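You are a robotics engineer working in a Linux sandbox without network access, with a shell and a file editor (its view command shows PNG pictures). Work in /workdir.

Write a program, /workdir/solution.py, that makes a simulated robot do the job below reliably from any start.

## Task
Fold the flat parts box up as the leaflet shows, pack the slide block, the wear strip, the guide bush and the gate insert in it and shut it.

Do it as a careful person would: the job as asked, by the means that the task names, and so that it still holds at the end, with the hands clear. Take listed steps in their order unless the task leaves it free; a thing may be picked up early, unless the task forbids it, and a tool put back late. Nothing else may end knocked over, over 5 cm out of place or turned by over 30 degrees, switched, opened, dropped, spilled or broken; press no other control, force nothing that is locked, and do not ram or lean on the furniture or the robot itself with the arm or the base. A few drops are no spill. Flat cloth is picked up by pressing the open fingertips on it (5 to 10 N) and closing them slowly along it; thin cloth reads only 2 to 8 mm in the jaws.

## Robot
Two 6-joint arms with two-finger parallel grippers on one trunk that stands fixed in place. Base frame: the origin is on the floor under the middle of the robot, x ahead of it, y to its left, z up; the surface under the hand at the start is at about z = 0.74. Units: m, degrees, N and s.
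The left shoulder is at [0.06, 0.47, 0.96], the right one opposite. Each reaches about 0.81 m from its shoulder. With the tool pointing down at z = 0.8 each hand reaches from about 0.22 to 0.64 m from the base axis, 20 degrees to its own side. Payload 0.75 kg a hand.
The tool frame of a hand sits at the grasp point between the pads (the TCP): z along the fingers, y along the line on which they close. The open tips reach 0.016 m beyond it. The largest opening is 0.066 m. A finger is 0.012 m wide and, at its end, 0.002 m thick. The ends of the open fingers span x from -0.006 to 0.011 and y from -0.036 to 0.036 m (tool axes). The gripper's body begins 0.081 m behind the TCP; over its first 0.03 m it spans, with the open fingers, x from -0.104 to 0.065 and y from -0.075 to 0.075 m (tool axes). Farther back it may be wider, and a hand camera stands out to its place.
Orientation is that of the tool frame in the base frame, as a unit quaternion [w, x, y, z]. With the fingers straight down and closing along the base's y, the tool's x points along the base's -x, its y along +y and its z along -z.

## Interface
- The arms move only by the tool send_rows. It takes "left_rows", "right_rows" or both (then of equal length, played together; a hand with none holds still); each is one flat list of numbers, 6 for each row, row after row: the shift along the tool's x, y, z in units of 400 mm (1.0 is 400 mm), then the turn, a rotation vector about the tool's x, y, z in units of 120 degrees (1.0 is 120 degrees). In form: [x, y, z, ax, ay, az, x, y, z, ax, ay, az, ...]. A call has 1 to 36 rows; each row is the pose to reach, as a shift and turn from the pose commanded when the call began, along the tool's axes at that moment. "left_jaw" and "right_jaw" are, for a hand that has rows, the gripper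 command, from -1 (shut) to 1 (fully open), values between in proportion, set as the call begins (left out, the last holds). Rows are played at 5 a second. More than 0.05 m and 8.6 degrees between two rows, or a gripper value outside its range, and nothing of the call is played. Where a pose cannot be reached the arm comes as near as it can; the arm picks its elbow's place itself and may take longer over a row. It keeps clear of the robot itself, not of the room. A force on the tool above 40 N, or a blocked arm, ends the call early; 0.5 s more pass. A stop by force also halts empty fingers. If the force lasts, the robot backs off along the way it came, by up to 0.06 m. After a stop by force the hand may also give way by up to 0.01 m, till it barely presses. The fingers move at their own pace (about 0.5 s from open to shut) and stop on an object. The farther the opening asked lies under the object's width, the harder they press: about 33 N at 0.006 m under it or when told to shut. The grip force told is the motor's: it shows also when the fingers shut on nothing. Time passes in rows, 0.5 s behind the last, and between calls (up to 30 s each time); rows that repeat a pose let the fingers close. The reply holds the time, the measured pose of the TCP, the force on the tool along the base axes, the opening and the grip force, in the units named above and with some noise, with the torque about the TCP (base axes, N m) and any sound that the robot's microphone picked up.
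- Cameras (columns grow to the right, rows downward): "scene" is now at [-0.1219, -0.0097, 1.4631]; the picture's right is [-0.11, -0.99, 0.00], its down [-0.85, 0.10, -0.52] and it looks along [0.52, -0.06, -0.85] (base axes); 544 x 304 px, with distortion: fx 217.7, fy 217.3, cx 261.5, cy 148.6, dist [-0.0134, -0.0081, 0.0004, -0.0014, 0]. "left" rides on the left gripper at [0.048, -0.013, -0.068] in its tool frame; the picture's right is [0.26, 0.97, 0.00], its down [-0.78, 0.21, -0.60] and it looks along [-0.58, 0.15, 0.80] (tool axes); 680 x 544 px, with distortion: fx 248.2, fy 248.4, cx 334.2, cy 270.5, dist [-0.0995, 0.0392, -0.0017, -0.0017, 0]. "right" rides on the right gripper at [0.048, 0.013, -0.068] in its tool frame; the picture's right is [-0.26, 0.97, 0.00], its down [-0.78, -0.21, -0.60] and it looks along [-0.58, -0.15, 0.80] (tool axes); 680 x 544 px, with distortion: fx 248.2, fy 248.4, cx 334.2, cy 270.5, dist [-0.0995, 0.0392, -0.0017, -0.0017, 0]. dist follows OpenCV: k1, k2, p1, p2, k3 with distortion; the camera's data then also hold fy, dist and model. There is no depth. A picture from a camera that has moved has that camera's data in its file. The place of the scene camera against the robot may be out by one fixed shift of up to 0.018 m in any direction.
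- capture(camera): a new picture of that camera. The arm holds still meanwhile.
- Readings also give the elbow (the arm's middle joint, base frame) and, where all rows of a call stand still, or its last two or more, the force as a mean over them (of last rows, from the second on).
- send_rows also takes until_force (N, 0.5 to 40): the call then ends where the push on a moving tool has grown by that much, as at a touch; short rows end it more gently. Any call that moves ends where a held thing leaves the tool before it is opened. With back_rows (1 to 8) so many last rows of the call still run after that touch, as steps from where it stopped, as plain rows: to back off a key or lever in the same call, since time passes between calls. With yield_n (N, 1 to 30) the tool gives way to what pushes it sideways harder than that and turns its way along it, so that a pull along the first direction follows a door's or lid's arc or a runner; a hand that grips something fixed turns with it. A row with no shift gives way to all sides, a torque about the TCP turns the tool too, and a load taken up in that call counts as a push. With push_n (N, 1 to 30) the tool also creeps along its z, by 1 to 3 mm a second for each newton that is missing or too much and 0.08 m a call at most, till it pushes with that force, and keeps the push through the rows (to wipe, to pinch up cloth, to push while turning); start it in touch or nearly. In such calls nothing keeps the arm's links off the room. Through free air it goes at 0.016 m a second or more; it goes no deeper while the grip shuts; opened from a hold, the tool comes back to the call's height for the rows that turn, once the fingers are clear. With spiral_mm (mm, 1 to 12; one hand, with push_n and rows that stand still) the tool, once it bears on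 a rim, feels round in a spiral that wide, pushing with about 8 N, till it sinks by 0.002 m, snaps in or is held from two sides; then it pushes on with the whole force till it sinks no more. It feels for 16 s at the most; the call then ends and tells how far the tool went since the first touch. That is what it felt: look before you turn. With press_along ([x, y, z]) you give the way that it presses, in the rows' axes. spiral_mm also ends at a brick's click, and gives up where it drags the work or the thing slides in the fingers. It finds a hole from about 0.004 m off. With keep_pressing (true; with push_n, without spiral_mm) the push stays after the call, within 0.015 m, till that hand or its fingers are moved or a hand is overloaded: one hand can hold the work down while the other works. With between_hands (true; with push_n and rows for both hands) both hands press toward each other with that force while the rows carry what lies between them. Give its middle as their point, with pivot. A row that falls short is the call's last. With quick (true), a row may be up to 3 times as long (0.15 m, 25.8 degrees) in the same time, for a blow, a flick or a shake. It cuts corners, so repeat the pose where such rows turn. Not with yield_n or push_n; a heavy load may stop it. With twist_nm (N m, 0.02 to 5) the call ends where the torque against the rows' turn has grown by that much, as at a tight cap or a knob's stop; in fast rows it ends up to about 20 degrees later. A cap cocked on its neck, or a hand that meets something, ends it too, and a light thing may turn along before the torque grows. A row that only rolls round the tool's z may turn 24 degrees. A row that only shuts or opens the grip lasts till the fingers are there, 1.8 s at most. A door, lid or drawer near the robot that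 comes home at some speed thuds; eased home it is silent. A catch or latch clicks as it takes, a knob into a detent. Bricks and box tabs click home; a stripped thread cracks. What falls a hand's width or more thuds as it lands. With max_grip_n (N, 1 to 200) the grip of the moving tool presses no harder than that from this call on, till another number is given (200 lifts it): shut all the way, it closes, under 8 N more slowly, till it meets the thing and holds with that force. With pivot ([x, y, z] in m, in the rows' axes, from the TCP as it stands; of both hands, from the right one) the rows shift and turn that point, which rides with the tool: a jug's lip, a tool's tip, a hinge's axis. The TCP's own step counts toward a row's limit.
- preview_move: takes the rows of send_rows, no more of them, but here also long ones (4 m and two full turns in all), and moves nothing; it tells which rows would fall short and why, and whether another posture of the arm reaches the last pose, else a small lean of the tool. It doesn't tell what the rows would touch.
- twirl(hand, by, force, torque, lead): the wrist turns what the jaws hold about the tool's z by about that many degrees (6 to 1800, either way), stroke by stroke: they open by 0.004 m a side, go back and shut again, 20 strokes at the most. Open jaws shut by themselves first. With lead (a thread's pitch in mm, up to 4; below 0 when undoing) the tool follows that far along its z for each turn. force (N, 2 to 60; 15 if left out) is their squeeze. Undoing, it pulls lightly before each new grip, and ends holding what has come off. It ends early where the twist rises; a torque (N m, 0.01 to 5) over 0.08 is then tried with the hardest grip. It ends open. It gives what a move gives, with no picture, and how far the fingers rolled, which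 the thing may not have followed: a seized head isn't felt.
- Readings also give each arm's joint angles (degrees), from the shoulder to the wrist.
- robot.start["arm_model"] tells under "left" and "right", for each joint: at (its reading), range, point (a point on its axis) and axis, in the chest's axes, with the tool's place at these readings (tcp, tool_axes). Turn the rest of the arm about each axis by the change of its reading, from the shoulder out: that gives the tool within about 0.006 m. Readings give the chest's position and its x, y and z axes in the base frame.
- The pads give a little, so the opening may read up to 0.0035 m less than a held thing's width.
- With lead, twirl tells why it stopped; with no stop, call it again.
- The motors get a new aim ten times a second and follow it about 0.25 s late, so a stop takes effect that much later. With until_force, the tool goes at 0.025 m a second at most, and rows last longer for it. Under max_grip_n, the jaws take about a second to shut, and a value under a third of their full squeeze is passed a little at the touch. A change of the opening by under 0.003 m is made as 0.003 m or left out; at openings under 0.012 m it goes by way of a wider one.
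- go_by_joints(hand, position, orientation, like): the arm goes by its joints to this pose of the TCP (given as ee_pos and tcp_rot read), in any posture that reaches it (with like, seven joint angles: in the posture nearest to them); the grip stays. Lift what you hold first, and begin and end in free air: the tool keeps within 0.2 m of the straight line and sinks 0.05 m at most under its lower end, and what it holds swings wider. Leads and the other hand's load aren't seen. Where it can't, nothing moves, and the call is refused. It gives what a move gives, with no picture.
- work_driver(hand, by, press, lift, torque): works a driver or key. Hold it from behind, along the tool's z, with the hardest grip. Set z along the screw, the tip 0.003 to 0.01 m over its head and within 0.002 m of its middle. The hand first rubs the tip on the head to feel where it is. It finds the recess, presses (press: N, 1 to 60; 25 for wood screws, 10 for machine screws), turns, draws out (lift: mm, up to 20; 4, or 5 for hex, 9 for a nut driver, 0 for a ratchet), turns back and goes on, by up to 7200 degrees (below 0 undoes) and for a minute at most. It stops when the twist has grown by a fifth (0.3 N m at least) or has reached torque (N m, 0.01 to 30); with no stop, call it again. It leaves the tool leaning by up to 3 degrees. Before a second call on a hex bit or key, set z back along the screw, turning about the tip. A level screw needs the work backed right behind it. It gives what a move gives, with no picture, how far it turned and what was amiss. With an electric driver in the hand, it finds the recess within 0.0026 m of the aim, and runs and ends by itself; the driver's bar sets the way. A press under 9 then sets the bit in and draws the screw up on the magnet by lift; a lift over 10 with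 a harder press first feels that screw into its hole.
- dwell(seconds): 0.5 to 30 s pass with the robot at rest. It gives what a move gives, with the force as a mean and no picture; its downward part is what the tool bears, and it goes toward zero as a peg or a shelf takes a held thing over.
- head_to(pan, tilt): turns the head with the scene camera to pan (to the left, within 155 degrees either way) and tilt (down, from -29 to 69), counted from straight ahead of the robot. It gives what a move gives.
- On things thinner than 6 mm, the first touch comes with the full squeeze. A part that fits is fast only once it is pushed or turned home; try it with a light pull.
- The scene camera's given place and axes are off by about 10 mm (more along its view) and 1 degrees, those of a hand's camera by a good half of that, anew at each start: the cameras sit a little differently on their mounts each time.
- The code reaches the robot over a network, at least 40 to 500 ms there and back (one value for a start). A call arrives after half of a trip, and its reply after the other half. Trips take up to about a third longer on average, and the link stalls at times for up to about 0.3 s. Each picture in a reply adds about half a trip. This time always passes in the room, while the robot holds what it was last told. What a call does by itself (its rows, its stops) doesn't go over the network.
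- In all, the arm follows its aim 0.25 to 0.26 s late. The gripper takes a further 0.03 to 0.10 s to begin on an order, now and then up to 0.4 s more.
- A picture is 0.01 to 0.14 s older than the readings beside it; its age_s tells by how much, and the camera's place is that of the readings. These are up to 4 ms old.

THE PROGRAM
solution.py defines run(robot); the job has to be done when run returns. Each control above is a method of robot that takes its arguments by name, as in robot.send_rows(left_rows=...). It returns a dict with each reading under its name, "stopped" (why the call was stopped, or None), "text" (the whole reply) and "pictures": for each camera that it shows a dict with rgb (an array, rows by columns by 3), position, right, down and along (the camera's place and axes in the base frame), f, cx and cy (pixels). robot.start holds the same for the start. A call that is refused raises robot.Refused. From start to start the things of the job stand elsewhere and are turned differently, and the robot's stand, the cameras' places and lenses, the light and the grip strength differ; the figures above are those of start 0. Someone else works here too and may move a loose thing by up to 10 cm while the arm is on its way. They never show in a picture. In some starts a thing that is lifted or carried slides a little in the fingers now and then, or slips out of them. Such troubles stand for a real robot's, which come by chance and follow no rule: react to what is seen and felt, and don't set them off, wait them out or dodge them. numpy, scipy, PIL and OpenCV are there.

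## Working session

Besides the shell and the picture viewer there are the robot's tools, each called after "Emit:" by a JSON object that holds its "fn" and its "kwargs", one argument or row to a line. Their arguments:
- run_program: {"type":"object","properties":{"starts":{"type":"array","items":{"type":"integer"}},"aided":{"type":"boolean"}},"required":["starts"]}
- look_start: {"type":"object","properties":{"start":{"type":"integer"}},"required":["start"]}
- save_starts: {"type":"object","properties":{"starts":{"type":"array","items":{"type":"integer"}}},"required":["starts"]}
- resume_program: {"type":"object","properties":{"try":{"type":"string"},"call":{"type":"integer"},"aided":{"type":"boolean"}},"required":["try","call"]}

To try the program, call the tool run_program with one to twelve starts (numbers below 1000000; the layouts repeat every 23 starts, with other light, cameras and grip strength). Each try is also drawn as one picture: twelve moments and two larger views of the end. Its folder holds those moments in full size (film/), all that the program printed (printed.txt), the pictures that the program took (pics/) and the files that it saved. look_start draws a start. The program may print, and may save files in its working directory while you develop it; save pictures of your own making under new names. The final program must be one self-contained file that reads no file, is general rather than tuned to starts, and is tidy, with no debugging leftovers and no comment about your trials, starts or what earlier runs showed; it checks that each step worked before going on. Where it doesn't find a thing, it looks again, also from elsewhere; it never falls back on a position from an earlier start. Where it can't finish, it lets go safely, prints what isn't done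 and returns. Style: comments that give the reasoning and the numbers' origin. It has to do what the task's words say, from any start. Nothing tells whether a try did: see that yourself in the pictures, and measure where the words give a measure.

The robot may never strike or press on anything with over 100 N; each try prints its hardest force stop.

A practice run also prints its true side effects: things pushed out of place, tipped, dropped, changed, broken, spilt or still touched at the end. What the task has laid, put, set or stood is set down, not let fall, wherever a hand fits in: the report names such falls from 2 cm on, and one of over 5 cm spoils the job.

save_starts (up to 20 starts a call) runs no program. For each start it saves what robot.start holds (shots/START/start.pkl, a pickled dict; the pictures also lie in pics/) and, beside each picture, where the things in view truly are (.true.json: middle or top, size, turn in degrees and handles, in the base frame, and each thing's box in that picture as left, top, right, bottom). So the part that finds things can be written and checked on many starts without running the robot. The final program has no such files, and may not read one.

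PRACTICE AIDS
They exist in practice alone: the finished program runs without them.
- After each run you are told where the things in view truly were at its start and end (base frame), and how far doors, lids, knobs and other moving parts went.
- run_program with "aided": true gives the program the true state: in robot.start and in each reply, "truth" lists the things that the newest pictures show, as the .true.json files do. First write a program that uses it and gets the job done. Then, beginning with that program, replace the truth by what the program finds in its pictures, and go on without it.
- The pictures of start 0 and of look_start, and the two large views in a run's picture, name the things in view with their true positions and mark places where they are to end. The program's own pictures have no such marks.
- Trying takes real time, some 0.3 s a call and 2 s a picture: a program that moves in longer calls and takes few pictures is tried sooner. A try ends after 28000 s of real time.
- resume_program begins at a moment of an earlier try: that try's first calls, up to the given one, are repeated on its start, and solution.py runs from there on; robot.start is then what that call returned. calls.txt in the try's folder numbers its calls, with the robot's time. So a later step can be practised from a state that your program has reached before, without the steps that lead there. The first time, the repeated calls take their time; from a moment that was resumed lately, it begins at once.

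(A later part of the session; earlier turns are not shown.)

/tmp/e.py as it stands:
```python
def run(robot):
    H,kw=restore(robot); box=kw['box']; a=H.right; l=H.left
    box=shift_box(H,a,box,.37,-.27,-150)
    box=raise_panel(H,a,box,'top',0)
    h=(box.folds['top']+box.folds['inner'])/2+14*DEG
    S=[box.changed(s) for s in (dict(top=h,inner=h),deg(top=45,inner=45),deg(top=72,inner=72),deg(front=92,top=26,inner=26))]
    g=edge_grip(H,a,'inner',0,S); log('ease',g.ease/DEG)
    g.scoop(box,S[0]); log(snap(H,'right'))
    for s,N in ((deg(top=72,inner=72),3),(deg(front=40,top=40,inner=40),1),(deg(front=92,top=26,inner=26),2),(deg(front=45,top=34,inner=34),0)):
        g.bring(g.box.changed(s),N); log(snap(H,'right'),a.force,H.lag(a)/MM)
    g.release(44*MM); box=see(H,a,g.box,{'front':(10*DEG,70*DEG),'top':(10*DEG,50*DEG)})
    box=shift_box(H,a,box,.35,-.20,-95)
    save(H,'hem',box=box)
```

```bash
cd /workdir; cat dev/lib.py; cat dev/e.py; cat dev/dbg.py; cat dev/x.sh dev/last.sh dev/load.py dev/build.sh
```

```text
def deg(**k): return {n.replace('_',' '):v*DEG for n,v in k.items()}
def hover(H,a,box,name,along):
    T=raised(Fork(H,a,box,name,along,13*MM).goal(0,OPEN).T,HOVER)
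    if apart(a.aim,T)[0]>.03 or apart(a.aim,T)[1]>.12: H.go(a,T)
def raise_panel(H,a,box,name,along):
    for i in range(5):
        hover(H,a,box,name,along)
        box=see(H,a,box,{name:(box.folds[name]-6*DEG,(30 if name=='top' else 60)*DEG)} if i else None,slack=28*MM)
        if box.folds[name]+(box.folds['inner'] if name=='top' else 0)>20*DEG: return box
        pump(H,a,box,name,along)
    raise GiveUp(name)
def shift_box(H,a,box,x,y,yaw):
    gs=[]
    for name in ('right side','left side'):
        up=box.changed({name:88*DEG}); there=Box(x,y,yaw*DEG,up.folds)
        g=edge_grip(H,a,name,0,[blend(up,there,k/4) for k in range(5)]); gs.append((g.ease,name,g,up,there))
    _,name,g,up,there=max(gs,key=lambda k:k[0]); log('shift by',name,g.ease/DEG)
    H.go(a,raised(g.tool(up),.08)); box=see(H,a,box); rest=box.folds[name]; up=box.changed({name:88*DEG})
    g.take(up,44*MM); g.bring(Box(x,y,yaw*DEG,up.folds),1,15*MM); g.release(44*MM)
    return see(H,a,g.box.changed({name:rest}))
def pin_pose(l,p):
    to=(l.shoulder-p)*[1,1,0]
    for t in range(20,60,3):
        T=placed(p,leaning(t*DEG,to,np.cross(to,Z)),TIP+X*4*MM*0)
        if l.ease(T)>8*DEG: log('pin lean',t,l.solve(T)/DEG); return T
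    raise GiveUp('pin')
def straddle(box,x,y,z,tilt,opening,side=-1):
    R=box.frame[:3,:3]@turn(X*tilt*DEG)@axes(-Z,side*Y)
    return placed(carry(box.frame,np.array([x,y,z])*MM),R,finger(-side,opening*MM))
def fing(a,box,side=-1):
    return 'B%s A%s w%.1f F%s'%(inbox(box,carry(a.tool,finger(-side,a.width)))[1:],inbox(box,carry(a.tool,finger(side,a.width)))[1:],a.width/MM,a.force)
def tip(phi,top=35):
    tilt=top*np.clip((phi-40)/50,0,1); phi=phi*DEG
    u=np.array([-np.cos(phi),np.sin(phi)]); n=np.array([-np.sin(phi),-np.cos(phi)]); w=np.array([-np.sin(tilt*DEG),np.cos(tilt*DEG)])
    c=np.array([-71.4,1.4])+1.4*n
    return (*(c+56*u-9*w if phi<(90-tilt)*DEG else c+48*u),tilt)
def edge_press(H,l,box,press=15,along=0.,lean=26,opening=46):
    Rb=box.frame[:3,:3]
    R=Rb@leaning(lean*DEG,-X,Y)
    if R[:,0]@Rb[:,0]<0: R=Rb@leaning(lean*DEG,-X,-Y)
    def T(angle): return placed(carry(box.changed({'left side':angle}).panel_poses()['left side'],[-.1407,along,CARD/2]),R)
    a0=box.folds['left side']; log('press ease',l.ease(T(a0))/DEG,l.ease(T(90*DEG))/DEG,l.solve(T(a0))/DEG)
    H.go(l,raised(T(a0),.06)); H.move(l,raised(T(a0),.006),jaw=opening*MM,step=15*MM); H.settle(l); log('  before',H.lag(l)/MM)
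    H.play({l:[T(a0),Push(T(a0),-3*Z),Push(T(a0),-4*Z)]+[Push(T(t),-5*Z) for t in np.linspace(a0,89*DEG,4)]+[Push(T(89*DEG),-press*Z)]*2})
    log('  pressed',H.lag(l)/MM,l.force,snap(H,'left'))
    return box.changed({'left side':89*DEG})
def hold_left(H,l,box,stand,depth=11,squeeze=10,press=10,gy=8,lean=75):
    held=box.changed(deg(left_side=66)); there=Box(stand[0],stand[1],stand[2]*DEG,{**held.folds,'left side':lean*DEG})
    p=np.array([-.1407+depth*MM,gy*MM,CARD/2])
    h=max((Grip(H,l,'left side',p,X,[held,there],(s,)) for s in (1,-1)),key=lambda h:-h.tool(held)[:3,0]@box.frame[:3,1]); log('left ease',h.ease/DEG)
    H.go(l,raised(backed(h.tool(held),.04),.05)); h.take(held,44*MM); h.bring(there,1)
    R=h.tool(there)[:3,:3]; p[0]-=depth*MM/2
    path=[Push(placed(carry(there.changed(deg(left_side=t)).panel_poses()['left side'],p),R,TIP-Z*depth*MM/2),-Z*f) for t,f in zip([lean,lean,lean,80,85,90,90,90],[3,5,press,press,press,press,press,press])]
    H.play({l:path},{l:0},max_grip_n=squeeze)
    log('held',snap(H,'left'),H.lag(l)/MM,l.width/MM,l.force,news(H.reply))
    return there.changed(deg(left_side=90))
def pump_front(H,a,box,shove=6):
    ridge=carry(inverse(box.frame)@box.panel_poses()['inner'],[0,-.1274,0]); reach=-ridge[1]-.0714
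    fork=Fork(H,a,box,'front',0,min(OPEN-2.5*MM-reach,20*MM)); span=fork.inset+reach; log('inset %.1f span %.1f'%(fork.inset/MM,span/MM))
    T=fork.goal(fork.flat,OPEN).T; out=pose(None,fork.out*18*MM)
    H.move(a,out@raised(T,70*MM),out@raised(T,(12+56*np.sin(box.folds['front']))*MM),step=15*MM,jaw=OPEN); H.move(a,raised(T,7*MM)); H.settle(a)
    (fork.play([T,fork.goal(fork.flat,OPEN,9,2),fork.goal(fork.flat,OPEN,18,3)]) and
     fork.prise(span,10,19,[(-1,1,3,5,7.5,10),range(13,38,3)],shove) and fork.lower(37*DEG,10) and fork.prise(span-2*MM,7,15,[range(2,43,4)],shove/2))
    log('   pump stop',H.reply['stopped'],a.force)
    fork.leave()
def hold_ear(H,l,box,press=14,lean=33,s=30):
    name='left back ear'; shut=box.changed(deg(left_side=91))
    p=np.array([-.123,.068+s*MM,CARD/2]); inward=X*np.cos(lean*DEG)+Y*np.sin(lean*DEG)
    h=max((Grip(H,l,name,p,inward,[shut],(k,)) for k in (1,-1)),key=lambda h:-h.tool(shut)[2,0]); log('left ease',h.ease/DEG,l.solve(h.tool(shut))/DEG)
    R=h.tool(shut)[:3,:3]
    def T(t): return placed(carry(box.changed(deg(left_side=t)).panel_poses()[name],p),R)
    t0=box.folds['left side']/DEG
    H.go(l,raised(backed(T(t0),.04),.04)); h.take(box,26*MM,T(t0))
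    H.play({l:[Push(T(t),-Z*f) for t,f in zip(np.r_[t0,np.linspace(t0,91,4),91,91],[3,5,7,9,11,press,press])]})
    log('held',snap(H,'left'),H.lag(l)/MM,l.width/MM,l.force,news(H.reply))
    return shut
def hold_ear(H,l,box,press=18,lean=33,s=34):
    name='left back ear'; shut=box.changed(deg(left_side=93))
    p=np.array([-.123,.068+s*MM,CARD/2]); inward=X*np.cos(lean*DEG)+Y*np.sin(lean*DEG)
    h=max((Grip(H,l,name,p,inward,[shut],(k,)) for k in (1,-1)),key=lambda h:-h.tool(shut)[2,0]); log('left ease',h.ease/DEG,l.solve(h.tool(shut))/DEG)
    H.go(l,raised(backed(h.tool(box),.03),.05)); h.take(box,26*MM)
    h.bring(shut,6); H.play({l:[Push(h.tool(shut),-Z*f) for f in (12,press,press)]})
    log('held',snap(H,'left'),H.lag(l)/MM,l.width/MM,l.force,news(H.reply))
    return shut
def pump_front(H,a,box,shove=5):
    ridge=carry(inverse(box.frame)@box.panel_poses()['inner'],[0,-.1274,0]); reach=-ridge[1]-.0714
    fork=Fork(H,a,box,'front',0,min(OPEN-2.5*MM-reach,20*MM)); span=fork.inset+reach; log('inset %.1f span %.1f'%(fork.inset/MM,span/MM))
    T=fork.goal(fork.flat,OPEN).T; out=pose(None,fork.out*18*MM)
    H.move(a,out@raised(T,70*MM),out@raised(T,(12+56*np.sin(box.folds['front']))*MM),step=15*MM,jaw=OPEN); H.move(a,raised(T,7*MM)); H.settle(a)
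    fork.play([T,fork.goal(fork.flat,OPEN,6,2)]+[fork.goal(t*DEG,OPEN,10) for t in (0,7,14,21,28)]); tips(fork,'tilt')
    for w in (54,42,32):
        fork.play([fork.goal(28*DEG,w*MM,10)],w*MM)
    tips(fork,'over')
    fork.play([fork.goal(t*DEG,32*MM,8,2) for t in (22,16,11,11)]); tips(fork,'flat')
    fork.play([fork.goal(t*DEG,32*MM,8) for t in (20,28)])
    for w in (48,66): fork.play([fork.goal(28*DEG,w*MM,10)],w*MM)
    fork.play([fork.goal(t*DEG,OPEN,10) for t in (21,14,7,0)]+[fork.goal(fork.flat,OPEN,18,3)]); tips(fork,'back')
    (fork.prise(span,10,19,[(-1,1,3,5,7.5,10),range(13,38,3)],shove) and fork.lower(37*DEG,10) and fork.prise(span-2*MM,7,15,[range(2,43,4)],shove/2))
    log('   pump stop',H.reply['stopped'],a.force)
    fork.leave()
def take_ear(H,l,box,lean=36,s=34):
    name='left back ear'; shut=box.changed(deg(left_side=93))
    p=np.array([-.123,.068+s*MM,CARD/2]); inward=X*np.cos(lean*DEG)+Y*np.sin(lean*DEG)
    h=max((Grip(H,l,name,p,inward,[shut],(k,)) for k in (1,-1)),key=lambda h:-h.tool(shut)[2,0]); log('left ease',h.ease/DEG,l.solve(h.tool(shut))/DEG)
    H.go(l,raised(backed(h.tool(box),.03),.05)); h.take(box,26*MM)
    h.bring(box.changed(deg(left_side=80)),10)
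    return h
def tip(phi,top=35,deep=6):
    tilt=top*np.clip((phi-40)/45,0,1); phi=phi*DEG
    u=np.array([-np.cos(phi),np.sin(phi)]); n=np.array([-np.sin(phi),-np.cos(phi)]); w=np.array([-np.sin(tilt*DEG),np.cos(tilt*DEG)])
    c=np.array([-71.4,1.4])+1.4*n
    return (*(c+55*u-deep*w if phi<(90-tilt)*DEG else c+(55-deep)*u),tilt)
def roll(H,box,x=-35):
    a,l=H.right,H.left
    H.go(a,raised(straddle(box,x,-128,0,0,66),.13))
    h=take_ear(H,l,box)
    box=see(H,a,h.box)
    Yb=box.frame[:3,1]
    f0=box.folds['front']/DEG; p=tip(f0)
    T=straddle(box,x,p[0]-6,p[1],0,66)
    H.move(a,raised(T,.07),raised(T,.02),step=20*MM); H.move(a,T); H.settle(a); log(fing(a,box))
    def st(*a_,jaw=None,f=0,d=0,**o):
        ok=H.play({a:[Push(straddle(box,x,*w),Yb*f-Z*d) for w in a_]},None if jaw is None else {a:jaw*MM},**o); log(snap(H,'right'),fing(a,box),H.lag(l)/MM,news(H.reply)); assert ok
    st(*[(*tip(ph,32),66) for ph in np.arange(f0,47,4)],f=1)
    shut=h.box.changed(deg(left_side=93)); h.bring(shut,10); H.play({l:[Push(h.tool(shut),-Z*18)]*2})
    st(*[(*tip(ph,32),66) for ph in np.arange(50,87,4)],f=2)
    y,z,t=tip(86,32)
    save(H,'upright',box=box)
    st(*[(y,z,t,w) for w in (40,34)],jaw=34,f=2,max_grip_n=6)
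    assert a.width<.04
    y,z,_=tip(81)
    st(*[(y,z-3*k/6,t-(t-15)*k/6,34) for k in range(1,7)],f=1)
    st(*[(y,z-3-3*k/6,15-15*k/6,34) for k in range(1,7)],f=1)
    st(*[(y+3,z,0,24) for z in (38,33,28)],jaw=24,f=1,max_grip_n=15)
    st(*[(-74,z,0,15) for z in (25,22,18)],jaw=15,f=1)
    save(H,'hook',box=box)
    st(*[(-72.8,15,0,10)]*5,jaw=0,max_grip_n=15)
    st(*[(-72.8,15,0,10)]*5,jaw=0,max_grip_n=200)
    save(H,'squeezed',box=box)
def ear(H,a,box,name,press,deepest=160,back=92):
    side=PANELS[name][0]; up=box.changed({side:90*DEG}); deep=up.changed({name:deepest*DEG})
    g=ear_grip(H,a,name,[up,blend(up,deep,.5),deep]); log(name,'ease',g.ease/DEG)
    H.go(a,raised(g.tool(up),.07)); box=see(H,a,box); 
    rest=box.folds[side]; up=box.changed({side:90*DEG})
    T=g.tool(up); T[:3,3]+=(carry(g.tool(box),TIP)-carry(T,TIP))*[1,1,0]/2
    g.take(up,44*MM,T)
    g.bend(deepest*DEG,press); log(snap(H,'right'),a.force,H.lag(a)/MM)
    g.bend(back*DEG,1); g.release(30*MM)
    return see(H,a,g.box.changed({side:rest,name:back*DEG}),{name:((back-25)*DEG,(back+15)*DEG)})
def press_over(H,a,box,name,along=0,steps=((145,6),(160,12),(170,18),(170,25))):
    point,axis=crease_line(name); out=PANELS[name][1]
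    p=point+np.abs(axis)*along+out*(panel_length(name)-14*MM)
    S=[box.changed({name:t*DEG}) for t in (88,122)]
    g=Grip(H,a,name,p,-out,S); H.go(a,raised(g.tool(S[0]),.07)); box=see(H,a,box); S=[box.changed({name:t*DEG}) for t in (88,122)]
    g.take(S[0],44*MM); g.bring(S[1],3)
    side=-1 if g.seat[2,1]>0 else 1     # the finger on the outer face
    def goal(t,tilt,w,f):
        R=g.tool(box.changed({name:(90+tilt)*DEG}))[:3,:3]; at=finger(side,w)
        return Push(placed(carry(box.changed({name:t*DEG}).panel_poses()[name],p-Z*CARD/2),R,at),-Z*f,at)
    H.play({a:[goal(t,32,2.8*MM,4) for t in (126,130)]+[goal(134,32,w*MM,5) for w in (14,14)]},{a:14*MM}); log('open',snap(H,'right'),a.force,news(H.reply))
    H.play({a:[goal(134,t,22*MM,5) for t in (26,20,14,8)]},{a:22*MM}); log('upright',snap(H,'right'),a.force)
    t0=134
    for t,f in steps:
        H.play({a:[goal(u,8,22*MM,f) for u in np.linspace(t0,t,4)[1:]]}); t0=t; log(t,f,snap(H,'right'),a.force,H.lag(a,finger(side,22*MM))/MM,news(H.reply))
    H.play({a:[goal(u,0,22*MM,0) for u in np.linspace(t0,95,7)]}); H.move(a,raised(a.aim,.07),step=20*MM)
    return see(H,a,box,{name:(60*DEG,100*DEG)})
def press_over(H,a,box,name,along=0,steps=((150,16),(158,22),(165,28),(170,33))):
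    point,axis=crease_line(name); out=PANELS[name][1]
    p=point+np.abs(axis)*along+out*(panel_length(name)-13*MM)
    S=[box.changed({name:t*DEG}) for t in (88,136)]
    g=Grip(H,a,name,p,-out,S); H.go(a,raised(g.tool(S[0]),.07)); box=see(H,a,box); S=[box.changed({name:t*DEG}) for t in (88,136)]
    g.take(S[0],44*MM); g.bring(S[1],3); log('136',snap(H,'right'),a.force,H.lag(a)/MM)
    side=-1 if g.seat[2,1]>0 else 1     # the finger on the outer face
    def goal(t,tilt,w,f):
        R=g.tool(box.changed({name:(90+tilt)*DEG}))[:3,:3]; at=finger(side,w)
        return Push(placed(carry(box.changed({name:t*DEG}).panel_poses()[name],p-Z*CARD/2),R,at),-Z*f,at)
    H.play({a:[goal(t,46,2.8*MM,f) for t,f in ((140,6),(144,10),(146,12))]}); log('146',snap(H,'right'),a.force)
    H.play({a:[goal(148,46,13*MM,12)]*2},{a:13*MM}); log('open',snap(H,'right'),a.force,news(H.reply))
    t0=148
    for t,f in steps:
        H.play({a:[goal(u,40,13*MM,f) for u in np.linspace(t0,t,3)[1:]]}); t0=t; log(t,f,snap(H,'right'),a.force,a.width,H.lag(a,finger(side,13*MM))/MM,news(H.reply))
    H.play({a:[goal(u,min(40,u-90),13*MM,0) for u in np.linspace(155,92,9)]}); H.move(a,raised(a.aim,.07),step=20*MM)
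    return see(H,a,box,{name:(60*DEG,100*DEG)})
def balls(T,w):
    B=[(0,y,-100,26) for y in (-50,-25,0,25,50)]+[(-50,0,-110,30),(-78,0,-110,30),(45,0,-88,25)]+[(0,0,z,40) for z in (-140,-180,-220)]
    B+=[(x,s*(w/2+d),z,d) for s in (1,-1) for x,z,d in ((3,10,4),(2,-5,8),(0,-25,13),(0,-50,18),(0,-70,20))]
    B=np.array(B)*MM; return carry(T,B[:,:3]),B[:,3]
def gap(T,w,U,v):
    (p,a),(q,b)=balls(T,w),balls(U,v); return (np.linalg.norm(p[:,None]-q,axis=2)-a[:,None]-b).min()/MM
def rimgap(T,w,box,names):
    P=box.panel_poses(); q=np.vstack([carry(P[n],RIMS[n][0]) for n in names]); p,a=balls(T,w)
    return (np.linalg.norm(p[:,None]-q,axis=2)-a[:,None]).min()/MM
def ridge_pose(box,x,y,z,lean,s=1):
    R=box.frame[:3,:3]@leaning(lean*DEG,-X,s*X)
    return placed(carry(box.frame,np.array([x,y,z])*MM),R,finger(-s,4*MM))
def straddle(box,x,y,z,tilt,opening,lean=0,side=-1):
    R=box.frame[:3,:3]@turn(X*tilt*DEG)@turn(Y*lean*DEG)@axes(-Z,side*Y)
    return placed(carry(box.frame,np.array([x,y,z])*MM),R,finger(-side,opening*MM))
def roll(H,box,x=28):
    a,l=H.right,H.left
    H.go(a,raised(straddle(box,x,-128,0,0,66),.13))
    h=take_ear(H,l,box)
    box=see(H,a,h.box)
    Yb=box.frame[:3,1]
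    f0=box.folds['front']/DEG; p=tip(f0)
    T=straddle(box,x,p[0]-6,p[1],0,66)
    H.move(a,raised(T,.07),raised(T,.02),step=20*MM); H.move(a,T); H.settle(a); log(fing(a,box))
    def st(*a_,jaw=None,f=0,d=0,**o):
        ok=H.play({a:[Push(straddle(box,x,*w),Yb*f-Z*d) for w in a_]},None if jaw is None else {a:jaw*MM},**o); log(snap(H,'right'),fing(a,box),H.lag(l)/MM,news(H.reply)); assert ok
    st(*[(*tip(ph,32),66) for ph in np.arange(f0,47,4)],f=1)
    shut=h.box.changed(deg(left_side=93)); h.bring(shut,10); H.play({l:[Push(h.tool(shut),-Z*18)]*2})
    st(*[(*tip(ph,32),66) for ph in np.arange(50,91,4)],f=3)
    y,z,t=tip(90,32)
    save(H,'upright',box=box)
    for w in (55,44,34): H.play({a:[Push(straddle(box,x,y,z,t,w),Yb*3)]},{a:w*MM},max_grip_n=200)
    log(snap(H,'right'),fing(a,box))
    y,z,_=tip(86)
    st(*[(y,z-4*k/8,32-4*k,34,3.3*k) for k in range(1,9)],f=1)
    st(*[(y+2,z,0,w,27) for z,w in ((42,30),(38,27),(34,25),(30,24))],jaw=20,f=1,max_grip_n=10)
    st(*[(-74,z,0,w,27) for z,w in ((26,22),(22,20),(18,18),(17,16))],jaw=12,f=1,max_grip_n=15)
    st(*[(-72.8,17,0,10,27)]*4,jaw=0,max_grip_n=25)
    save(H,'squeezed',box=box)
    H.play({l:[Push(h.tool(shut),-Z*f) for f in (12,6,0)]}); h.release(26*MM)
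    save(H,'free',box=box)
    return box
def press_ridge(H,box,x=-68):
    a,l=H.right,H.left
    y=inbox(box,carry(a.tool,finger(1,a.width)))[1]+5.5; log('ridge y',y)
    T=ridge_pose(box,x,y,55,36,-1)
    H.go(l,raised(backed(T,.02),.04)); H.move(l,raised(T,.008),jaw=0); H.settle(l); log(snap(H,'left'),H.lag(l)/MM)
    for f,g in ((8,25),(16,12),(22,8),(26,8)):
        H.play({l:[Push(raised(T,-f*.1*MM),-Z*f)]*3}); H.set_jaws(a,0,max_grip_n=g); log(f,snap(H,'left'),l.force,H.lag(l)/MM,a.width,news(H.reply))
def press_ridge(H,box,x=-68):
    a,l=H.right,H.left
    y=inbox(box,carry(a.tool,finger(1,a.width)))[1]+5.5; log('ridge y',y)
    T=ridge_pose(box,x,y,55,36,-1)
    H.move(l,raised(backed(T,.05),.03),jaw=0,step=25*MM); H.move(l,raised(T,.008),jaw=0); H.settle(l); log(snap(H,'left'),H.lag(l)/MM)
    save(H,'above',box=box)
    for f,g in ((6,25),(12,12),(17,8),(22,8)):
        H.play({l:[Push(raised(T,-f*.1*MM),-Z*f)]*3}); H.set_jaws(a,0,max_grip_n=g); log(f,snap(H,'left'),l.force,H.lag(l)/MM,a.width,news(H.reply))
def run(robot):
    H,kw=restore(robot); box=kw['box']; a=H.right; l=H.left
    T=raised(l.aim,.003)
    def pr(f,dz=0):
        H.play({l:[Push(raised(T,-(dz)*MM),-Z*f)]*3}); log(f,snap(H,'left'),l.force,H.lag(l)/MM,a.width,H.reply['right_grasp_force'],news(H.reply))
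    H.set_jaws(a,0,max_grip_n=20); pr(24,2); pr(16); pr(10); pr(18,1); pr(26,2)
    H.set_jaws(a,0,max_grip_n=200); pr(26,2)
    H.set_jaws(a,0,max_grip_n=3); pr(26,2)
    H.set_jaws(a,12.2*MM,max_grip_n=200); pr(26,2)
    H.set_jaws(a,0,max_grip_n=200); pr(26,2)
    save(H,'pressed',box=box)
import pickle, time, json
np.set_printoptions(precision=1,suppress=True,linewidth=200)
LOG=open('log.txt','w')
def log(*a): print(*a,file=LOG); LOG.flush()
SHORT={'right side':'RS','left side':'LS','back wall':'BW','front wall':'FW','wall top':'WT','inner wall':'IW','right back ear':'RBE','left back ear':'LBE','right front ear':'RFE','left front ear':'LFE','lid':'LID','lid flap':'FLAP','right lid wing':'RW','left lid wing':'LW'}
TRUE={'right side':'right side','left side':'left side','back wall':'back','front wall':'front','wall top':'top','inner wall':'inner','right back ear':'right back ear','left back ear':'left back ear','right front ear':'right front ear','left front ear':'left front ear','lid':'lid','lid flap':'flap','right lid wing':'right wing','left lid wing':'left wing'}
def tstr(r):
    o=[]
    for t in r.get('truth') or []:
        n=t['name'].replace('flat parts box','').strip()
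        if n=='': o.insert(0,'[%.0f %.0f %.0f y%d t%s]'%(*(np.array(t['centre'])*1000),t['yaw'],t['tilt']))
        elif 'now' in t and abs(t['now'])>1.5: o.append('%s=%d'%(SHORT[n],round(t['now'])))
    return ' '.join(o)
def true_box(r,old=None):
    T={t['name'].replace('flat parts box','').strip():t for t in r.get('truth') or []}
    if '' not in T: return old
    t=T['']; yaw=t['yaw']*DEG
    f=dict(old.folds) if old else {}
    f.update({TRUE[n]:t['now']*DEG for n,t in T.items() if n in TRUE})
    return Box(T['']['centre'][0],T['']['centre'][1],yaw,f)
class Count:
    def __init__(s,r,n=0): s.r=r; s.n=n; s.start=r.start; s.Refused=r.Refused; s.truth=r.start
    def __getattr__(s,k):
        f=getattr(s.r,k)
        def g(**kw):
            r=f(**kw); s.n+=1
            if r.get('truth'): s.truth=r
            for x in r.get('text','').split('\n'):
                if any(k in x.lower() for k in ('click','sound','heard','thud','crack')): log('   SOUND',s.n,x[:200])
            return r
        return g
def save(H,name,quiet=False,**kw):
    pickle.dump(dict(n=H.robot.n,arms=[{**vars(a),'goal':vars(a.goal)} for a in H.arms],kw={k:(('box',dict(x=v.x,y=v.y,yaw=v.yaw,folds=v.folds)) if isinstance(v,Box) else v) for k,v in kw.items()}),open(name+'.ck','wb')); log('  ck',H.robot.n) if quiet else log('CHECKPOINT',name,H.robot.n,'t=%.0f'%H.reply['time'])
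def restore(robot):
    import base64
    d=pickle.loads(base64.b64decode(CK)); H=Hands.__new__(Hands); H.robot=Count(robot,d['n']); H.left,H.right=H.arms=Arm('left'),Arm('right'); H.reply=robot.start
    for a,v in zip(H.arms,d['arms']): vars(a).update(v); a.goal=Push(**v['goal']) if v.get('goal') else Push(a.aim)
    return H,{k:(Box(**v[1]) if isinstance(v,tuple) and v[0]=='box' else v) for k,v in d['kw'].items()}
def snap(H,*cams):
    for c in cams or ('scene',): H.robot.capture(camera=c)
    return tstr(H.robot.truth)
def inbox(box,p): return carry(inverse(box.frame),p)/MM

def bstr(b): return '[%.1f %.1f y%.1f] '%(b.x/MM,b.y/MM,b.yaw/DEG)+' '.join('%s=%d'%(SHORT[k],round(b.folds[n]/DEG)) for k,n in TRUE.items() if abs(b.folds[n])>1.5*DEG)
NV=[0]
def keep(H,v,box=None):
    NV[0]+=1; pickle.dump(dict(rgb=v.rgb,focal=v.focal,centre=v.centre,dist=v.dist,camera=v.camera,truth=H.robot.truth.get('truth'),box=box and dict(x=box.x,y=box.y,yaw=box.yaw,folds=box.folds)),open('view%03d.pkl'%H.robot.n,'wb'))
def overview(H,a,box,at=(0,.05,0),height=.2):
    target=carry(box.frame,at); best=None
    for roll in np.radians(np.arange(0,360,30)):
        R=axes(-Z,heading(roll)); T=placed(target-R@turn(-Y*22*DEG)@Z*(height+.084),R,a.mount[:3,3])
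        if a.ease(T)>.1 and body_corners(T)[:,0].min()>DECK_EDGE:
            c=np.abs(a.solve(T)-a.joints).max()
            if best is None or c<best[0]: best=(c,T)
    H.go(a,best[1]); H.set_jaws(a,OPEN,max_grip_n=200); return H.look(a)
def cheat(H,a,box,**k):
    v=overview(H,a,box,**k); keep(H,v,box); t=true_box(H.robot.truth,box)
    off=getattr(cheat,'off',None)
    b=box.changed(t.folds) if off is None or t is box else t.changed(shift=off)
    b=refine([v],b,[n for n in CREASES if abs(b.folds[n])>2*DEG],reaches=(12,8,5,3,2))
    if off is None: cheat.off=(b.x-t.x,b.y-t.y,0)
    log('  seen',bstr(b),'fit %.2f'%b.fit,'| true',tstr(H.robot.truth)); return b

PICS=[False]
def tips(f,what):
    a=f.arm; o=[]
    for sd in (-f.side,f.side):
        p=carry(a.tool,finger(sd,a.width))-f.pin; o.append('(%.1f %.1f)'%((p@f.out-f.inset)/MM,(p[2]+CARD)/MM))
    log('     ',what,'A',o[0],'B',o[1],'w %.1f g %.1f'%(a.width/MM,f.hands.reply[a.name+'_grasp_force']),a.force,(snap(f.hands,a.name),f.hands.robot.n) if PICS[0] else '')
OFF=[-.006,.001,0]
def see(H,a,box,unsure=None,slack=20*MM):
    H.set_jaws(a,OPEN,max_grip_n=200); v=H.look(a); keep(H,v,box)
    b=follow([v],box,unsure,slack)
    log('seen',bstr(b),'fit %.2f'%b.fit,'| true',tstr(H.robot.truth))
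    t=true_box(H.robot.truth,box)
    if b.fit<.75 or any(abs(t.folds[n]-b.folds[n])>8*DEG for n in CREASES):
        b=refine([v],t.changed(shift=OFF),[n for n in CREASES if abs(t.folds[n])>2*DEG],reaches=(12,8,5,3,2)); log('  CHEAT',bstr(b),'fit %.2f'%b.fit)
    save(H,'%03d'%H.robot.n,box=b,quiet=True)
    return b
def news(r): return ' / '.join(x for x in r['text'].split('\n') if x and not x.startswith(('left_','right_','time:','chest ','head pan','left joints allow','right joints allow')))[:500]
#!/bin/bash
cd /workdir; cat dev/lib.py dev/e.py > /tmp/exp.py; dev/build.sh /tmp/exp.py $1
#!/bin/bash
d=$(ls -d /workdir/runs/* | tail -1); echo $d; cat $d/log.txt; tail -5 $d/printed.txt
import glob,pickle,sys,json,time
for f in sorted(glob.glob('/workdir/src/[a-y]_*.py')): exec(open(f).read())
np.set_printoptions(precision=1,suppress=True,linewidth=200)
from PIL import Image
def pic(f):
    c=json.load(open(f+'.json')); c['rgb']=np.array(Image.open(f+'.png').convert('RGB')); return c
def things(s):
    T={}
    for c in ['scene','right','left']:
        for t in json.load(open(f'/workdir/shots/{s}/pics/000_{c}.true.json'))['things']: T.setdefault(t['name'],t)
    return T
def draw(v,o,sc=1):
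    im=cv2.resize(v.rgb,None,fx=sc,fy=sc,interpolation=cv2.INTER_CUBIC).copy()
    for u,f,d in zip(o.pixels,o.found,o.offset): cv2.circle(im,tuple(int(round(k)) for k in (u+.5)*sc-.5),1,(0,200,0) if f and abs(d)<1 else (255,0,0),-1)
    return im
#!/bin/bash
# build.sh exp.py [checkpoint.ck] : sources + debug helpers + experiment
cd /workdir; for f in src/[a-y]_*.py dev/dbg.py "$1"; do cat $f; echo; echo; done > solution.py
if [ -n "$2" ]; then echo "CK='$(base64 -w0 $2)'" >> solution.py; python3 -c "import pickle;print('resume call',pickle.load(open('$2','rb'))['n'])"; fi
python3 -m py_compile solution.py && rm -rf __pycache__
```

```bash
cd /workdir; for r in 031_start0 032_start0; do echo "== $r"; awk '/^def run\(robot\)/{f=1} f' runs/$r/solution.py | grep -v "^CK=" | cut -c1-260; done; ls runs | tail -50 | tr '\n' ' '; nproc; free -g
```

```text
== 031_start0
def run(robot):
    H,kw=restore(robot); box=kw['box']; a=H.right
    name='left side'
    box=raise_panel(H,a,box,name,0)
    g0=box.changed({name:box.folds[name]+27*DEG})
    g=edge_grip(H,a,name,0,[g0,g0.changed({name:90*DEG}),g0.changed({name:135*DEG})]); log('ease',g.ease/DEG)
    g.scoop(box,g0.folds[name]); log(snap(H,'right'))
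    g.bend(90*DEG,2); log(snap(H,'right'),a.force)
    g.bend(140*DEG); log(snap(H,'right'),a.force,H.lag(a)/MM)
    g.bend(85*DEG,1); g.bring(Box(.40,-.25,-95*DEG,g.box.folds),1,15*MM); g.bend(76*DEG,0); g.release()
    box=g.box; hover(H,a,box,name,0); box=see(H,a,box,{name:(30*DEG,90*DEG)})
    for name,press in (('right back ear',4),('right front ear',2),('left front ear',4),('left back ear',6)):
        box=ear(H,a,box,name,press)


== 032_start0
def run(robot):
    H,kw=restore(robot); box=kw['box']; a=H.right; l=H.left
    box=shift_box(H,a,box,.37,-.27,-150)
    box=raise_panel(H,a,box,'top',0)
    h=(box.folds['top']+box.folds['inner'])/2+14*DEG
    S=[box.changed(s) for s in (dict(top=h,inner=h),deg(top=45,inner=45),deg(top=72,inner=72),deg(front=92,top=26,inner=26))]
    g=edge_grip(H,a,'inner',0,S); log('ease',g.ease/DEG)
    g.scoop(box,S[0]); log(snap(H,'right'))
    for s,N in ((deg(top=72,inner=72),3),(deg(front=40,top=40,inner=40),1),(deg(front=92,top=26,inner=26),2),(deg(front=45,top=34,inner=34),0)):
        g.bring(g.box.changed(s),N); log(snap(H,'right'),a.force,H.lag(a)/MM)
    g.release(44*MM); box=see(H,a,g.box,{'front':(10*DEG,70*DEG),'top':(10*DEG,50*DEG)})
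    box=shift_box(H,a,box,.35,-.20,-95)
    save(H,'hem',box=box)


015_start0 015_start14 015_start18 016_start0 016_start14 017_start0 018_start0 019_start0 020_start0 021_start0 022_start0 023_start0 024_start0 025_start0 026_start0 027_start0 028_start0 029_start0 030_start0 031_start0 032_start0 033_start0 034_start0 035_start0 036_start0 037_start0 038_start0 039_start0 040_start0 041_start0 042_start0 043_start0 044_start0 045_start0 046_start0 047_start0 048_start0 049_start0 050_start0 051_start0 052_start0 053_start0 054_start0 055_start0 056_start0 057_start0 058_start0 059_start0 060_start0 061_start0 2
               total        used        free      shared  buff/cache   available
Mem:               3           0           3           0           0           3
Swap:              0           0           0
```

```bash
cd /workdir; for r in 031_start0 032_start0; do echo "== $r"; cat runs/$r/log.txt | cut -c1-220; done; cat dev/layouts.py; cat /tmp/t3.py
```

```text
== 031_start0
seen [358.4 -287.5 y-67.2] RS=75 fit 0.96 | true [366 -288 741 y-67 t0] RS=72
  ck 97
      squeezed (span 62.5) A (-15.1 2.2) B (47.8 -0.7) w 63.0 g 9.2 [-2.2 11.5 21.8] 
      tilted A (-25.3 2.7) B (34.4 10.6) w 60.2 g 8.3 [ 0.5  8.6 14.5] 
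      tilted A (-29.6 3.2) B (17.8 33.4) w 56.3 g 8.2 [-2.   9.9 25.9] 
      squeezed (span 60.5) A (-18.8 2.5) B (38.2 0.2) w 57.0 g 4.3 [ 1.6 -0.5 17.4] 
      tilted A (-15.3 3.9) B (18.9 31.8) w 44.1 g 5.7 [ 0.6  3.9 11.9] 
   pump stop None [ 0.6  3.9 11.9]
seen [367.8 -299.3 y-63.6] RS=75 LS=25 fit 0.98 | true [375 -301 741 y-64 t0] LS=24 RS=71
  ck 110
ease 31.060780770780436
   grip width 7.7 [-0.   2.   7.7] [-0.7  0.8 -1.1]
   risen width 2.1 [ 3.9  4.5 -4.3] [-3.1  3.3 -2.6] [361.8 -287.2 y-63.6] RS=75 LS=52
[373 -297 741 y-64 t0] LS=49 RS=71
[372 -292 741 y-64 t0] LS=87 RS=71 [4.1 2.1 6.7]
[373 -291 741 y-64 t0] LS=140 LBE=-5 LFE=-5 RS=71 [-6.8 -7.5 18.9] [-7.   6.2 -3.4]
seen [396.5 -243.2 y-94.7] RS=74 LS=74 fit 0.83 | true [404 -245 741 y-95 t0] LS=74 RS=71
  ck 128
right back ear ease 34.65482463863751
seen [397.4 -244.5 y-94.6] RS=72 LS=73 fit 0.85 | true [404 -245 741 y-95 t0] RS=71 LS=74
  ck 131
   grip width 1.8 [1.9 0.9 5.2] [ 0.  -0.5  0. ]
[400 -251 743 y-94 t2] RS=89 LS=74
[400 -251 743 y-93 t1] RBE=87 RS=92 LS=74 [7.4 3.5 1. ] [-0.4  2.3  0.2]
[400 -251 741 y-93 t0] RBE=158 RS=93 LS=74 [8.4 4.  0. ] [ 0.5  0.8 -0.1]
seen [395.3 -249.5 y-92.5] RS=73 LS=76 RBE=84 fit 0.92 | true [401 -251 742 y-93 t0] RBE=84 RS=73 LS=73
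  ck 149
right front ear ease 21.937070865702456
seen [394.1 -251.3 y-92.6] RS=73 LS=77 RBE=84 fit 0.88 | true [401 -251 742 y-93 t0] RS=73 RBE=84 LS=73
  ck 152
   grip width 1.8 [1.3 0.2 6.6] [ 1.3 -0.9  1.9]
[401 -256 743 y-93 t2] FW=2 RS=90 RBE=84 LS=73 BW=-2
[403 -257 742 y-95 t0] RFE=87 RS=92 RBE=84 LS=73 [-7.4 -4.1  2.8] [ 1.9 -0.7  1.2]
[403 -257 742 y-96 t0] RFE=157 RS=92 RBE=84 LS=73 [2.3 1.9 5.5] [ 0.9 -1.4  0.7]
seen [397.4 -255.9 y-95.0] RS=73 LS=77 RBE=84 RFE=83 fit 0.85 | true [404 -257 741 y-95 t0] RFE=83 RS=73 RBE=84 LS=73
  ck 166
left front ear ease 34.48531773748789
seen [396.0 -254.0 y-95.3] RS=74 LS=74 RBE=83 RFE=84 fit 0.87 | true [404 -257 741 y-95 t0] LS=73 RFE=83 RS=73 RBE=84
  ck 169
   grip width 1.8 [1.3 2.1 6.3] [0.2 0.8 0.7]
[404 -254 743 y-96 t2] LS=88 FW=2 RFE=83 RS=72 BW=-2 RBE=84
[405 -254 742 y-94 t0] LFE=88 LS=91 RFE=83 RS=72 RBE=84 [-3.7 -2.5  5.6] [1.7 1.4 0.4]
[404 -253 741 y-94 t0] LFE=157 LS=91 RFE=83 RS=72 RBE=84 [-8.4 -7.   6.6] [0.9 0.9 0.5]
seen [397.9 -251.9 y-94.2] RS=74 LS=76 RBE=83 RFE=84 LFE=84 fit 0.87 | true [405 -254 742 y-94 t0] LFE=84 LS=74 RFE=83 RS=72 RBE=84
  ck 184
left back ear ease 21.96302181203561
seen [400.0 -250.5 y-94.3] RS=75 LS=75 RBE=84 RFE=84 LFE=85 fit 0.86 | true [405 -254 742 y-94 t0] LS=74 RBE=84 LFE=84 RS=72
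  ck 187
   grip width 1.8 [-0.6 -0.3  4.8] [-0.3  0.2  1.9]
[404 -247 742 y-95 t1] LS=90 RBE=84 LFE=84 RS=72
[403 -248 742 y-95 t0] LBE=88 LS=91 RBE=84 LFE=84 RS=72 RFE=83 [6.9 5.6 5.1] [ 2.  -0.4  2.3]
[402 -247 741 y-98 t0] LBE=156 LS=91 LFE=84 RBE=84 RS=72 RFE=83 [-9.1 -7.   9.5] [2.1 0.8 2.1]
seen [396.3 -244.4 y-97.5] RS=75 LS=75 RBE=84 LBE=83 RFE=84 LFE=84 fit 0.91 | true [402 -246 742 y-98 t0] LBE=83 LS=74 RBE=84 LFE=84 RS=72 RFE=83
  ck 203
== 032_start0
shift by left side 31.376826352838243
seen [396.6 -243.5 y-97.6] RS=74 LS=75 RBE=84 LBE=84 RFE=84 LFE=84 fit 0.96 | true [402 -246 742 y-98 t0] LS=74 LFE=84 LBE=83 RFE=83 RBE=84 RS=72
  ck 206
   grip width 2.1 [2.2 1.6 7.4] [-2.3  1.7 -0.7]
seen [374.4 -267.3 y-149.2] RS=74 LS=75 RBE=84 LBE=83 RFE=84 LFE=84 fit 0.96 | true [380 -268 742 y-149 t0] LS=74 LBE=83 LFE=84 RFE=83 RBE=84 RS=72
  ck 218
seen [370.9 -266.0 y-149.3] RS=74 LS=75 RBE=84 LBE=83 RFE=85 LFE=85 fit 0.82 | true [380 -268 742 y-149 t0] LFE=84 RFE=83 LS=74 RS=72 LBE=83 RBE=84
  ck 221
      squeezed (span 62.5) A (-11.6 2.2) B (49.9 -0.8) w 61.6 g 8.2 [-1.7 13.3 19. ] 
      tilted A (-25.3 2.5) B (34.4 10.1) w 60.2 g 7.7 [-2.5  8.6 15.6] 
      tilted A (-31.4 2.9) B (17.4 33.0) w 57.4 g 8.5 [-3.2  6.5 29.3] 
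      squeezed (span 60.5) A (-11.6 2.5) B (48.8 -0.2) w 60.5 g 8.6 [ 1.   8.9 16.7] 
      tilted A (-19.5 3.4) B (23.1 36.9) w 54.2 g 5.4 [-4.9  4.1 20.7] 
   pump stop None [-4.9  4.1 20.7]
seen [402.2 -283.5 y-140.6] RS=74 LS=76 WT=11 IW=9 RBE=84 LBE=83 RFE=85 LFE=85 fit 0.90 | true [411 -286 742 y-141 t0] IW=17 WT=4 LFE=84 RFE=83 LS=74 RS=72 LBE=83 RBE=83
  CHEAT [402.2 -283.5 y-140.5] RS=74 LS=75 WT=4 IW=17 RBE=83 LBE=83 RFE=84 LFE=84 fit 0.88
  ck 234
ease 27.239052485618355
   grip width 6.6 [-0.2  2.6  6.7] [-1.8  1.   0.1]
   risen width 2.4 [ 2.9  5.7 -1.3] [-5.3  3.5 -3. ] [391.8 -270.8 y-140.5] RS=74 LS=75 WT=24 IW=24 RBE=83 LBE=83 RFE=84 LFE=84
[410 -284 742 y-141 t0] IW=34 WT=9 LFE=84 RFE=83 LS=74 RS=72 LBE=83 RBE=83
[404 -276 742 y-140 t0] IW=138 WT=6 LFE=84 RFE=83 LS=74 RS=72 LBE=83 RBE=83 [-1.8 -3.  12.1] [-7.   7.1  0.3]
[406 -283 752 y-139 t5] IW=102 WT=9 FW=4 LFE=84 RFE=83 LS=74 RS=72 LBE=83 RBE=83 BW=2 [ 8.8  3.9 -4.8] [1.1 1.9 2.7]
[431 -315 759 y-139 t9] IW=118 FW=6 WT=10 LFE=84 RFE=83 LS=74 RS=72 LBE=83 RBE=83 BW=5 [-7.8 -1.7  3.1] [0.9 5.4 4.8]
[409 -285 754 y-140 t6] IW=94 WT=8 FW=4 LFE=84 RFE=83 LS=74 RS=72 LBE=83 RBE=83 BW=4 [ 8.9  4.7 -4.4] [-0.7  0.5 -0.3]
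seen [402.3 -283.1 y-140.0] RS=74 LS=75 FW=2 WT=36 IW=39 RBE=83 LBE=83 RFE=83 LFE=84 fit 0.88 | true [410 -285 741 y-140 t0] IW=72 LFE=84 RFE=83 WT=5 LS=74 RS=72 LBE=83 RBE=83
  CHEAT [402.2 -283.8 y-140.0] RS=72 LS=75 WT=5 IW=71 RBE=83 LBE=83 RFE=83 LFE=83 fit 0.89
  ck 255
shift by left side 30.11289812253293
seen [403.8 -283.4 y-140.2] RS=73 LS=74 WT=4 IW=71 RBE=83 LBE=83 RFE=83 LFE=84 fit 0.93 | true [410 -285 741 y-140 t0] LS=74 LFE=84 LBE=83 IW=72 WT=5 RFE=83 RBE=83 RS=72
  ck 258
   grip width 2.1 [-3.2 -1.4  7.7] [2.3 2.6 1.2]
seen [350.4 -200.5 y-95.7] RS=73 LS=75 WT=4 IW=70 RBE=83 LBE=83 RFE=83 LFE=84 fit 0.96 | true [357 -203 742 y-96 t0] LS=74 LFE=84 LBE=83 IW=72 WT=5 RFE=83 RBE=83 RS=72
  ck 268
CHECKPOINT hem 268 t=407
import json,numpy as np
LAY=[]
for s in range(23):
    d=json.load(open(f'/workdir/shots/{s}/pics/000_scene.true.json')); L=d if isinstance(d,list) else d.get('things',d)
    LAY.append({t['name']:t for t in L})
def rect(t):
    a=np.radians(t['yaw']); R=np.array([[np.cos(a),-np.sin(a)],[np.sin(a),np.cos(a)]]); w,h=np.array(t['size'][:2])/2
    return np.array([[w,h],[-w,h],[-w,-h],[w,-h]])@R.T+t['centre'][:2]
exec(open('/workdir/dev/load.py').read()); exec(open('/workdir/dev/lib.py').read()); exec(open('/workdir/dev/layouts.py').read())
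arms={'r':Arm('right'),'l':Arm('left')}
def room(a,T):
    c=body_corners(T)[:,0]; return min(a.ease(T)/DEG,(c.min()-.15)/MM/2,(.65-c.max())/MM/2)
def side_ease(a,b,name,along=0,top=100):
    f=Fork(None,a,b,name,along,13*MM)
    e1=max(min(room(a,f.goal(t*DEG,OPEN,side=s).T) for t in (0,20,43)) for s in (1,-1))
    S=[b.changed({name:t*DEG}) for t in (47,70,90,top)]
    e2=max(min(room(a,edge_grip(None,a,name,along,S,(s,)).tool(k)) for k in S) for s in (1,-1))
    return min(e1,e2)
for i,L in enumerate(LAY):
    t=L['flat parts box']; b=Box(*t['centre'][:2],t['yaw']*DEG); k=L['grey kit board']
    parts=[np.hypot(*(np.array(L[n]['centre'][:2])-[.06,.47])) for n in ('slide block','wear strip','guide bush','gate insert') if n in L]
    print(i,'%.2f %.2f %d'%(b.x,b.y,t['yaw']),np.round([max(side_ease(arms[a],b,n,al*MM) for al in (-45,0,45)) for a in 'rl' for n in ('right side','left side')]),'board %.2f %.2f %d'%(*k['centre'][:2],k['yaw']),'corner',np.round(rect(k)[rect(k)[:,1].argmin()]*1000),'rmax %.2f'%max(parts))
```

```bash
cd /workdir; cat runs/061_start0/log.txt | cut -c1-250; ls runs/061_start0 runs/061_start0/film runs/061_start0/pics | head -70; tail -30 runs/061_start0/printed.txt | cut -c1-300; ls pics start0/pics; cat shots/0/pics/000_scene.true.json | head -c 5000
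```

```text
24 [362 -176 742 y-85 t1] IW=108 FW=90 WT=70 RFE=90 LFE=90 LS=88 RS=88 LBE=83 RBE=-33 [ 1.9 -8.  25.1] [ 2.3 -4.8  0.3] 0.0098 17.8 
16 [362 -175 742 y-85 t1] IW=110 FW=90 WT=70 RFE=90 LFE=90 LS=88 RS=88 LBE=83 RBE=-33 [ 3.  -6.8 15.6] [ 2.1 -5.2  1.7] 0.0084 19.0 
10 [362 -175 742 y-85 t1] IW=110 FW=90 WT=70 RFE=90 LFE=90 LS=88 RS=88 LBE=83 RBE=-33 [ 0.6 -0.7  8.9] [ 2.  -5.3  1.3] 0.0084 19.5 
18 [362 -175 742 y-85 t1] IW=110 FW=90 WT=70 RFE=90 LFE=90 LS=88 RS=88 LBE=83 RBE=-33 [-0.5  0.  18.4] [ 1.9 -5.3  0.9] 0.0084 19.6 
26 [362 -175 743 y-85 t1] IW=110 FW=90 WT=70 RFE=90 LFE=90 LS=88 RS=88 LBE=83 RBE=-33 [ 4.4 -9.9 27.3] [ 2.2 -4.9  0.5] 0.0084 19.1 
26 [362 -175 743 y-85 t1] IW=109 FW=90 WT=71 RFE=90 LFE=90 LS=88 RS=88 LBE=83 RBE=-33 [ 4.2 -9.6 27.6] [ 2.4 -5.1  0.5] 0.008 32.6 
   SOUND 389 heard: click, click
26 [362 -174 743 y-85 t1] IW=100 FW=90 WT=80 RFE=90 LFE=90 LS=89 RS=89 LBE=83 RBE=-33 [ 3.4 -8.1 27.7] [ 2.3 -6.1  1.4] 0.0091 4.5 
26 [362 -174 742 y-85 t1] IW=97 FW=90 WT=84 RFE=90 LFE=90 LS=89 RS=89 LBE=83 RBE=-33 [ 3.3 -7.3 26.2] [ 2.3 -6.6  1.8] 0.0123 0.3 
26 [362 -173 742 y-85 t1] IW=96 FW=90 WT=84 RFE=90 LFE=90 LS=89 RS=89 LBE=83 RBE=-33 [ 2.8 -6.2 28. ] [ 2.2 -6.8  1.7] 0.0084 32.8 
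CHECKPOINT pressed 397 t=572
runs/061_start0:
calls.txt
film
film.png
log.txt
pics
pressed.ck
printed.txt
solution.py

runs/061_start0/film:
00_536s.png
01_536s.png
02_536s.png
03_565s.png
04_565s.png
05_565s.png
06_565s.png
07_565s.png
08_565s.png
09_573s.png
10_573s.png
11_573s.png

runs/061_start0/pics:
437_left.json
437_left.png
440_left.json
440_left.png
442_left.json
442_left.png
444_left.json
444_left.png
446_left.json
446_left.png
448_left.json
448_left.png
451_left.json
451_left.png
455_left.json
455_left.png
458_left.json
458_left.png
461_left.json
461_left.png
pics:

start0/pics:
000_left.json
000_left.png
000_right.json
000_right.png
000_scene.json
000_scene.png
{"time_s": 0.0, "things": [{"name": "flat parts box", "centre": [0.352, -0.146, 0.741], "size": [0.183, 0.143, 0.003], "yaw": -98.0, "tilt": 0, "foot_top_z": [0.74, 0.743], "box": [260, 122, 308, 152]}, {"name": "slide block", "centre": [0.473, 0.059, 0.761], "size": [0.05, 0.032, 0.018], "yaw": 160.0, "tilt": 0, "foot_top_z": [0.752, 0.77], "box": [225, 108, 236, 121]}, {"name": "flat parts box inside", "top": [0.354, -0.146, 0.743], "size": [0.156, 0.106], "yaw": -98.0}, {"name": "wear strip", "centre": [0.417, 0.172, 0.76], "size": [0.054, 0.028, 0.016], "yaw": 160.0, "tilt": 0, "foot_top_z": [0.752, 0.768], "box": [196, 121, 208, 135]}, {"name": "guide bush", "centre": [0.387, 0.091, 0.761], "size": [0.036, 0.036, 0.018], "yaw": 160.0, "tilt": 0, "foot_top_z": [0.752, 0.77], "box": [219, 127, 228, 137]}, {"name": "gate insert", "centre": [0.503, 0.14, 0.76], "size": [0.034, 0.034, 0.017], "yaw": 160.0, "tilt": 0, "foot_top_z": [0.752, 0.769], "box": [206, 106, 217, 115]}, {"name": "flat parts box right side", "centre": [0.336, -0.261, 0.741], "moves": "turns", "axis": [-0.99, 0.14, 0.0], "pivot":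 [0.339, -0.236, 0.741], "now": 0.0, "shut_open": [90.0, 0.0], "box": [305, 123, 321, 152]}, {"name": "flat parts box back wall", "centre": [0.448, -0.159, 0.741], "moves": "turns", "axis": [-0.14, -0.99, 0.0], "pivot": [0.423, -0.156, 0.741], "now": -0.0, "shut_open": [90.0, 0.0], "box": [261, 112, 305, 123]}, {"name": "flat parts box right back ear", "centre": [0.431, -0.274, 0.741], "handles": [[0.452, -0.273, 0.741]], "moves": "turns", "axis": [-0.14, -0.99, 0.0], "pivot": [0.403, -0.271, 0.741], "now": 0.0, "shut_open": [90.0, 0.0], "box": [305, 112, 316, 123]}, {"name": "flat parts box front wall", "centre": [0.257, -0.132, 0.741], "moves": "turns", "axis": [0.14, 0.99, 0.0], "pivot": [0.282, -0.136, 0.741], "now": -0.0, "shut_open": [90.0, 0.0], "box": [259, 150, 309, 163]}, {"name": "flat parts box right front ear", "centre": [0.239, -0.247, 0.741], "handles": [[0.218, -0.239, 0.741]], "moves": "turns", "axis": [0.14, 0.99, 0.0], "pivot": [0.268, -0.252, 0.741], "now": -0.0, "shut_open": [90.0, 0.0], "box": [309, 151, 321, 163]}, {"name": "grey kit board", "centre": [0.449, 0.123, 0.746], "size": [0.19, 0.2, 0.012], "yaw": 160.0, "tilt": 0, "foot_top_z": [0.74, 0.752], "box": [184, 101, 245, 147]}, {"name": "flat parts box wall top", "centre": [0.23, -0.128, 0.741], "moves": "turns", "axis": [0.14, 0.99, 0.0], "pivot": [0.233, -0.129, 0.741], "now": -0.0, "shut_open": [90.0, 0.0], "box": [261, 163, 298, 164]}, {"name": "flat parts box left side", "centre": [0.369, -0.031, 0.741], "moves": "turns", "axis": [0.99, -0.14, 0.0], "pivot": [0.365, -0.055, 0.741], "now": 0.0, "shut_open": [90.0, 0.0], "box": [248, 122, 261, 150]}, {"name": "flat parts box lid", "centre": [0.538, -0.172, 0.741], "moves": "turns", "axis": [-0.14, -0.99, 0.0], "pivot": [0.472, -0.163, 0.741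], "now": 0.0, "shut_open": [90.0, 0.0], "box": [262, 90, 303, 113]}, {"name": "flat parts box right lid wing", "centre": [0.526, -0.277, 0.741], "handles": [[0.535, -0.293, 0.741]], "moves": "turns", "axis": [-0.99, 0.14, 0.0], "pivot": [0.526, -0.258, 0.741], "now": 0.0, "shut_open": [90.0, 0.0], "box": [301, 92, 312, 112]}]}
```

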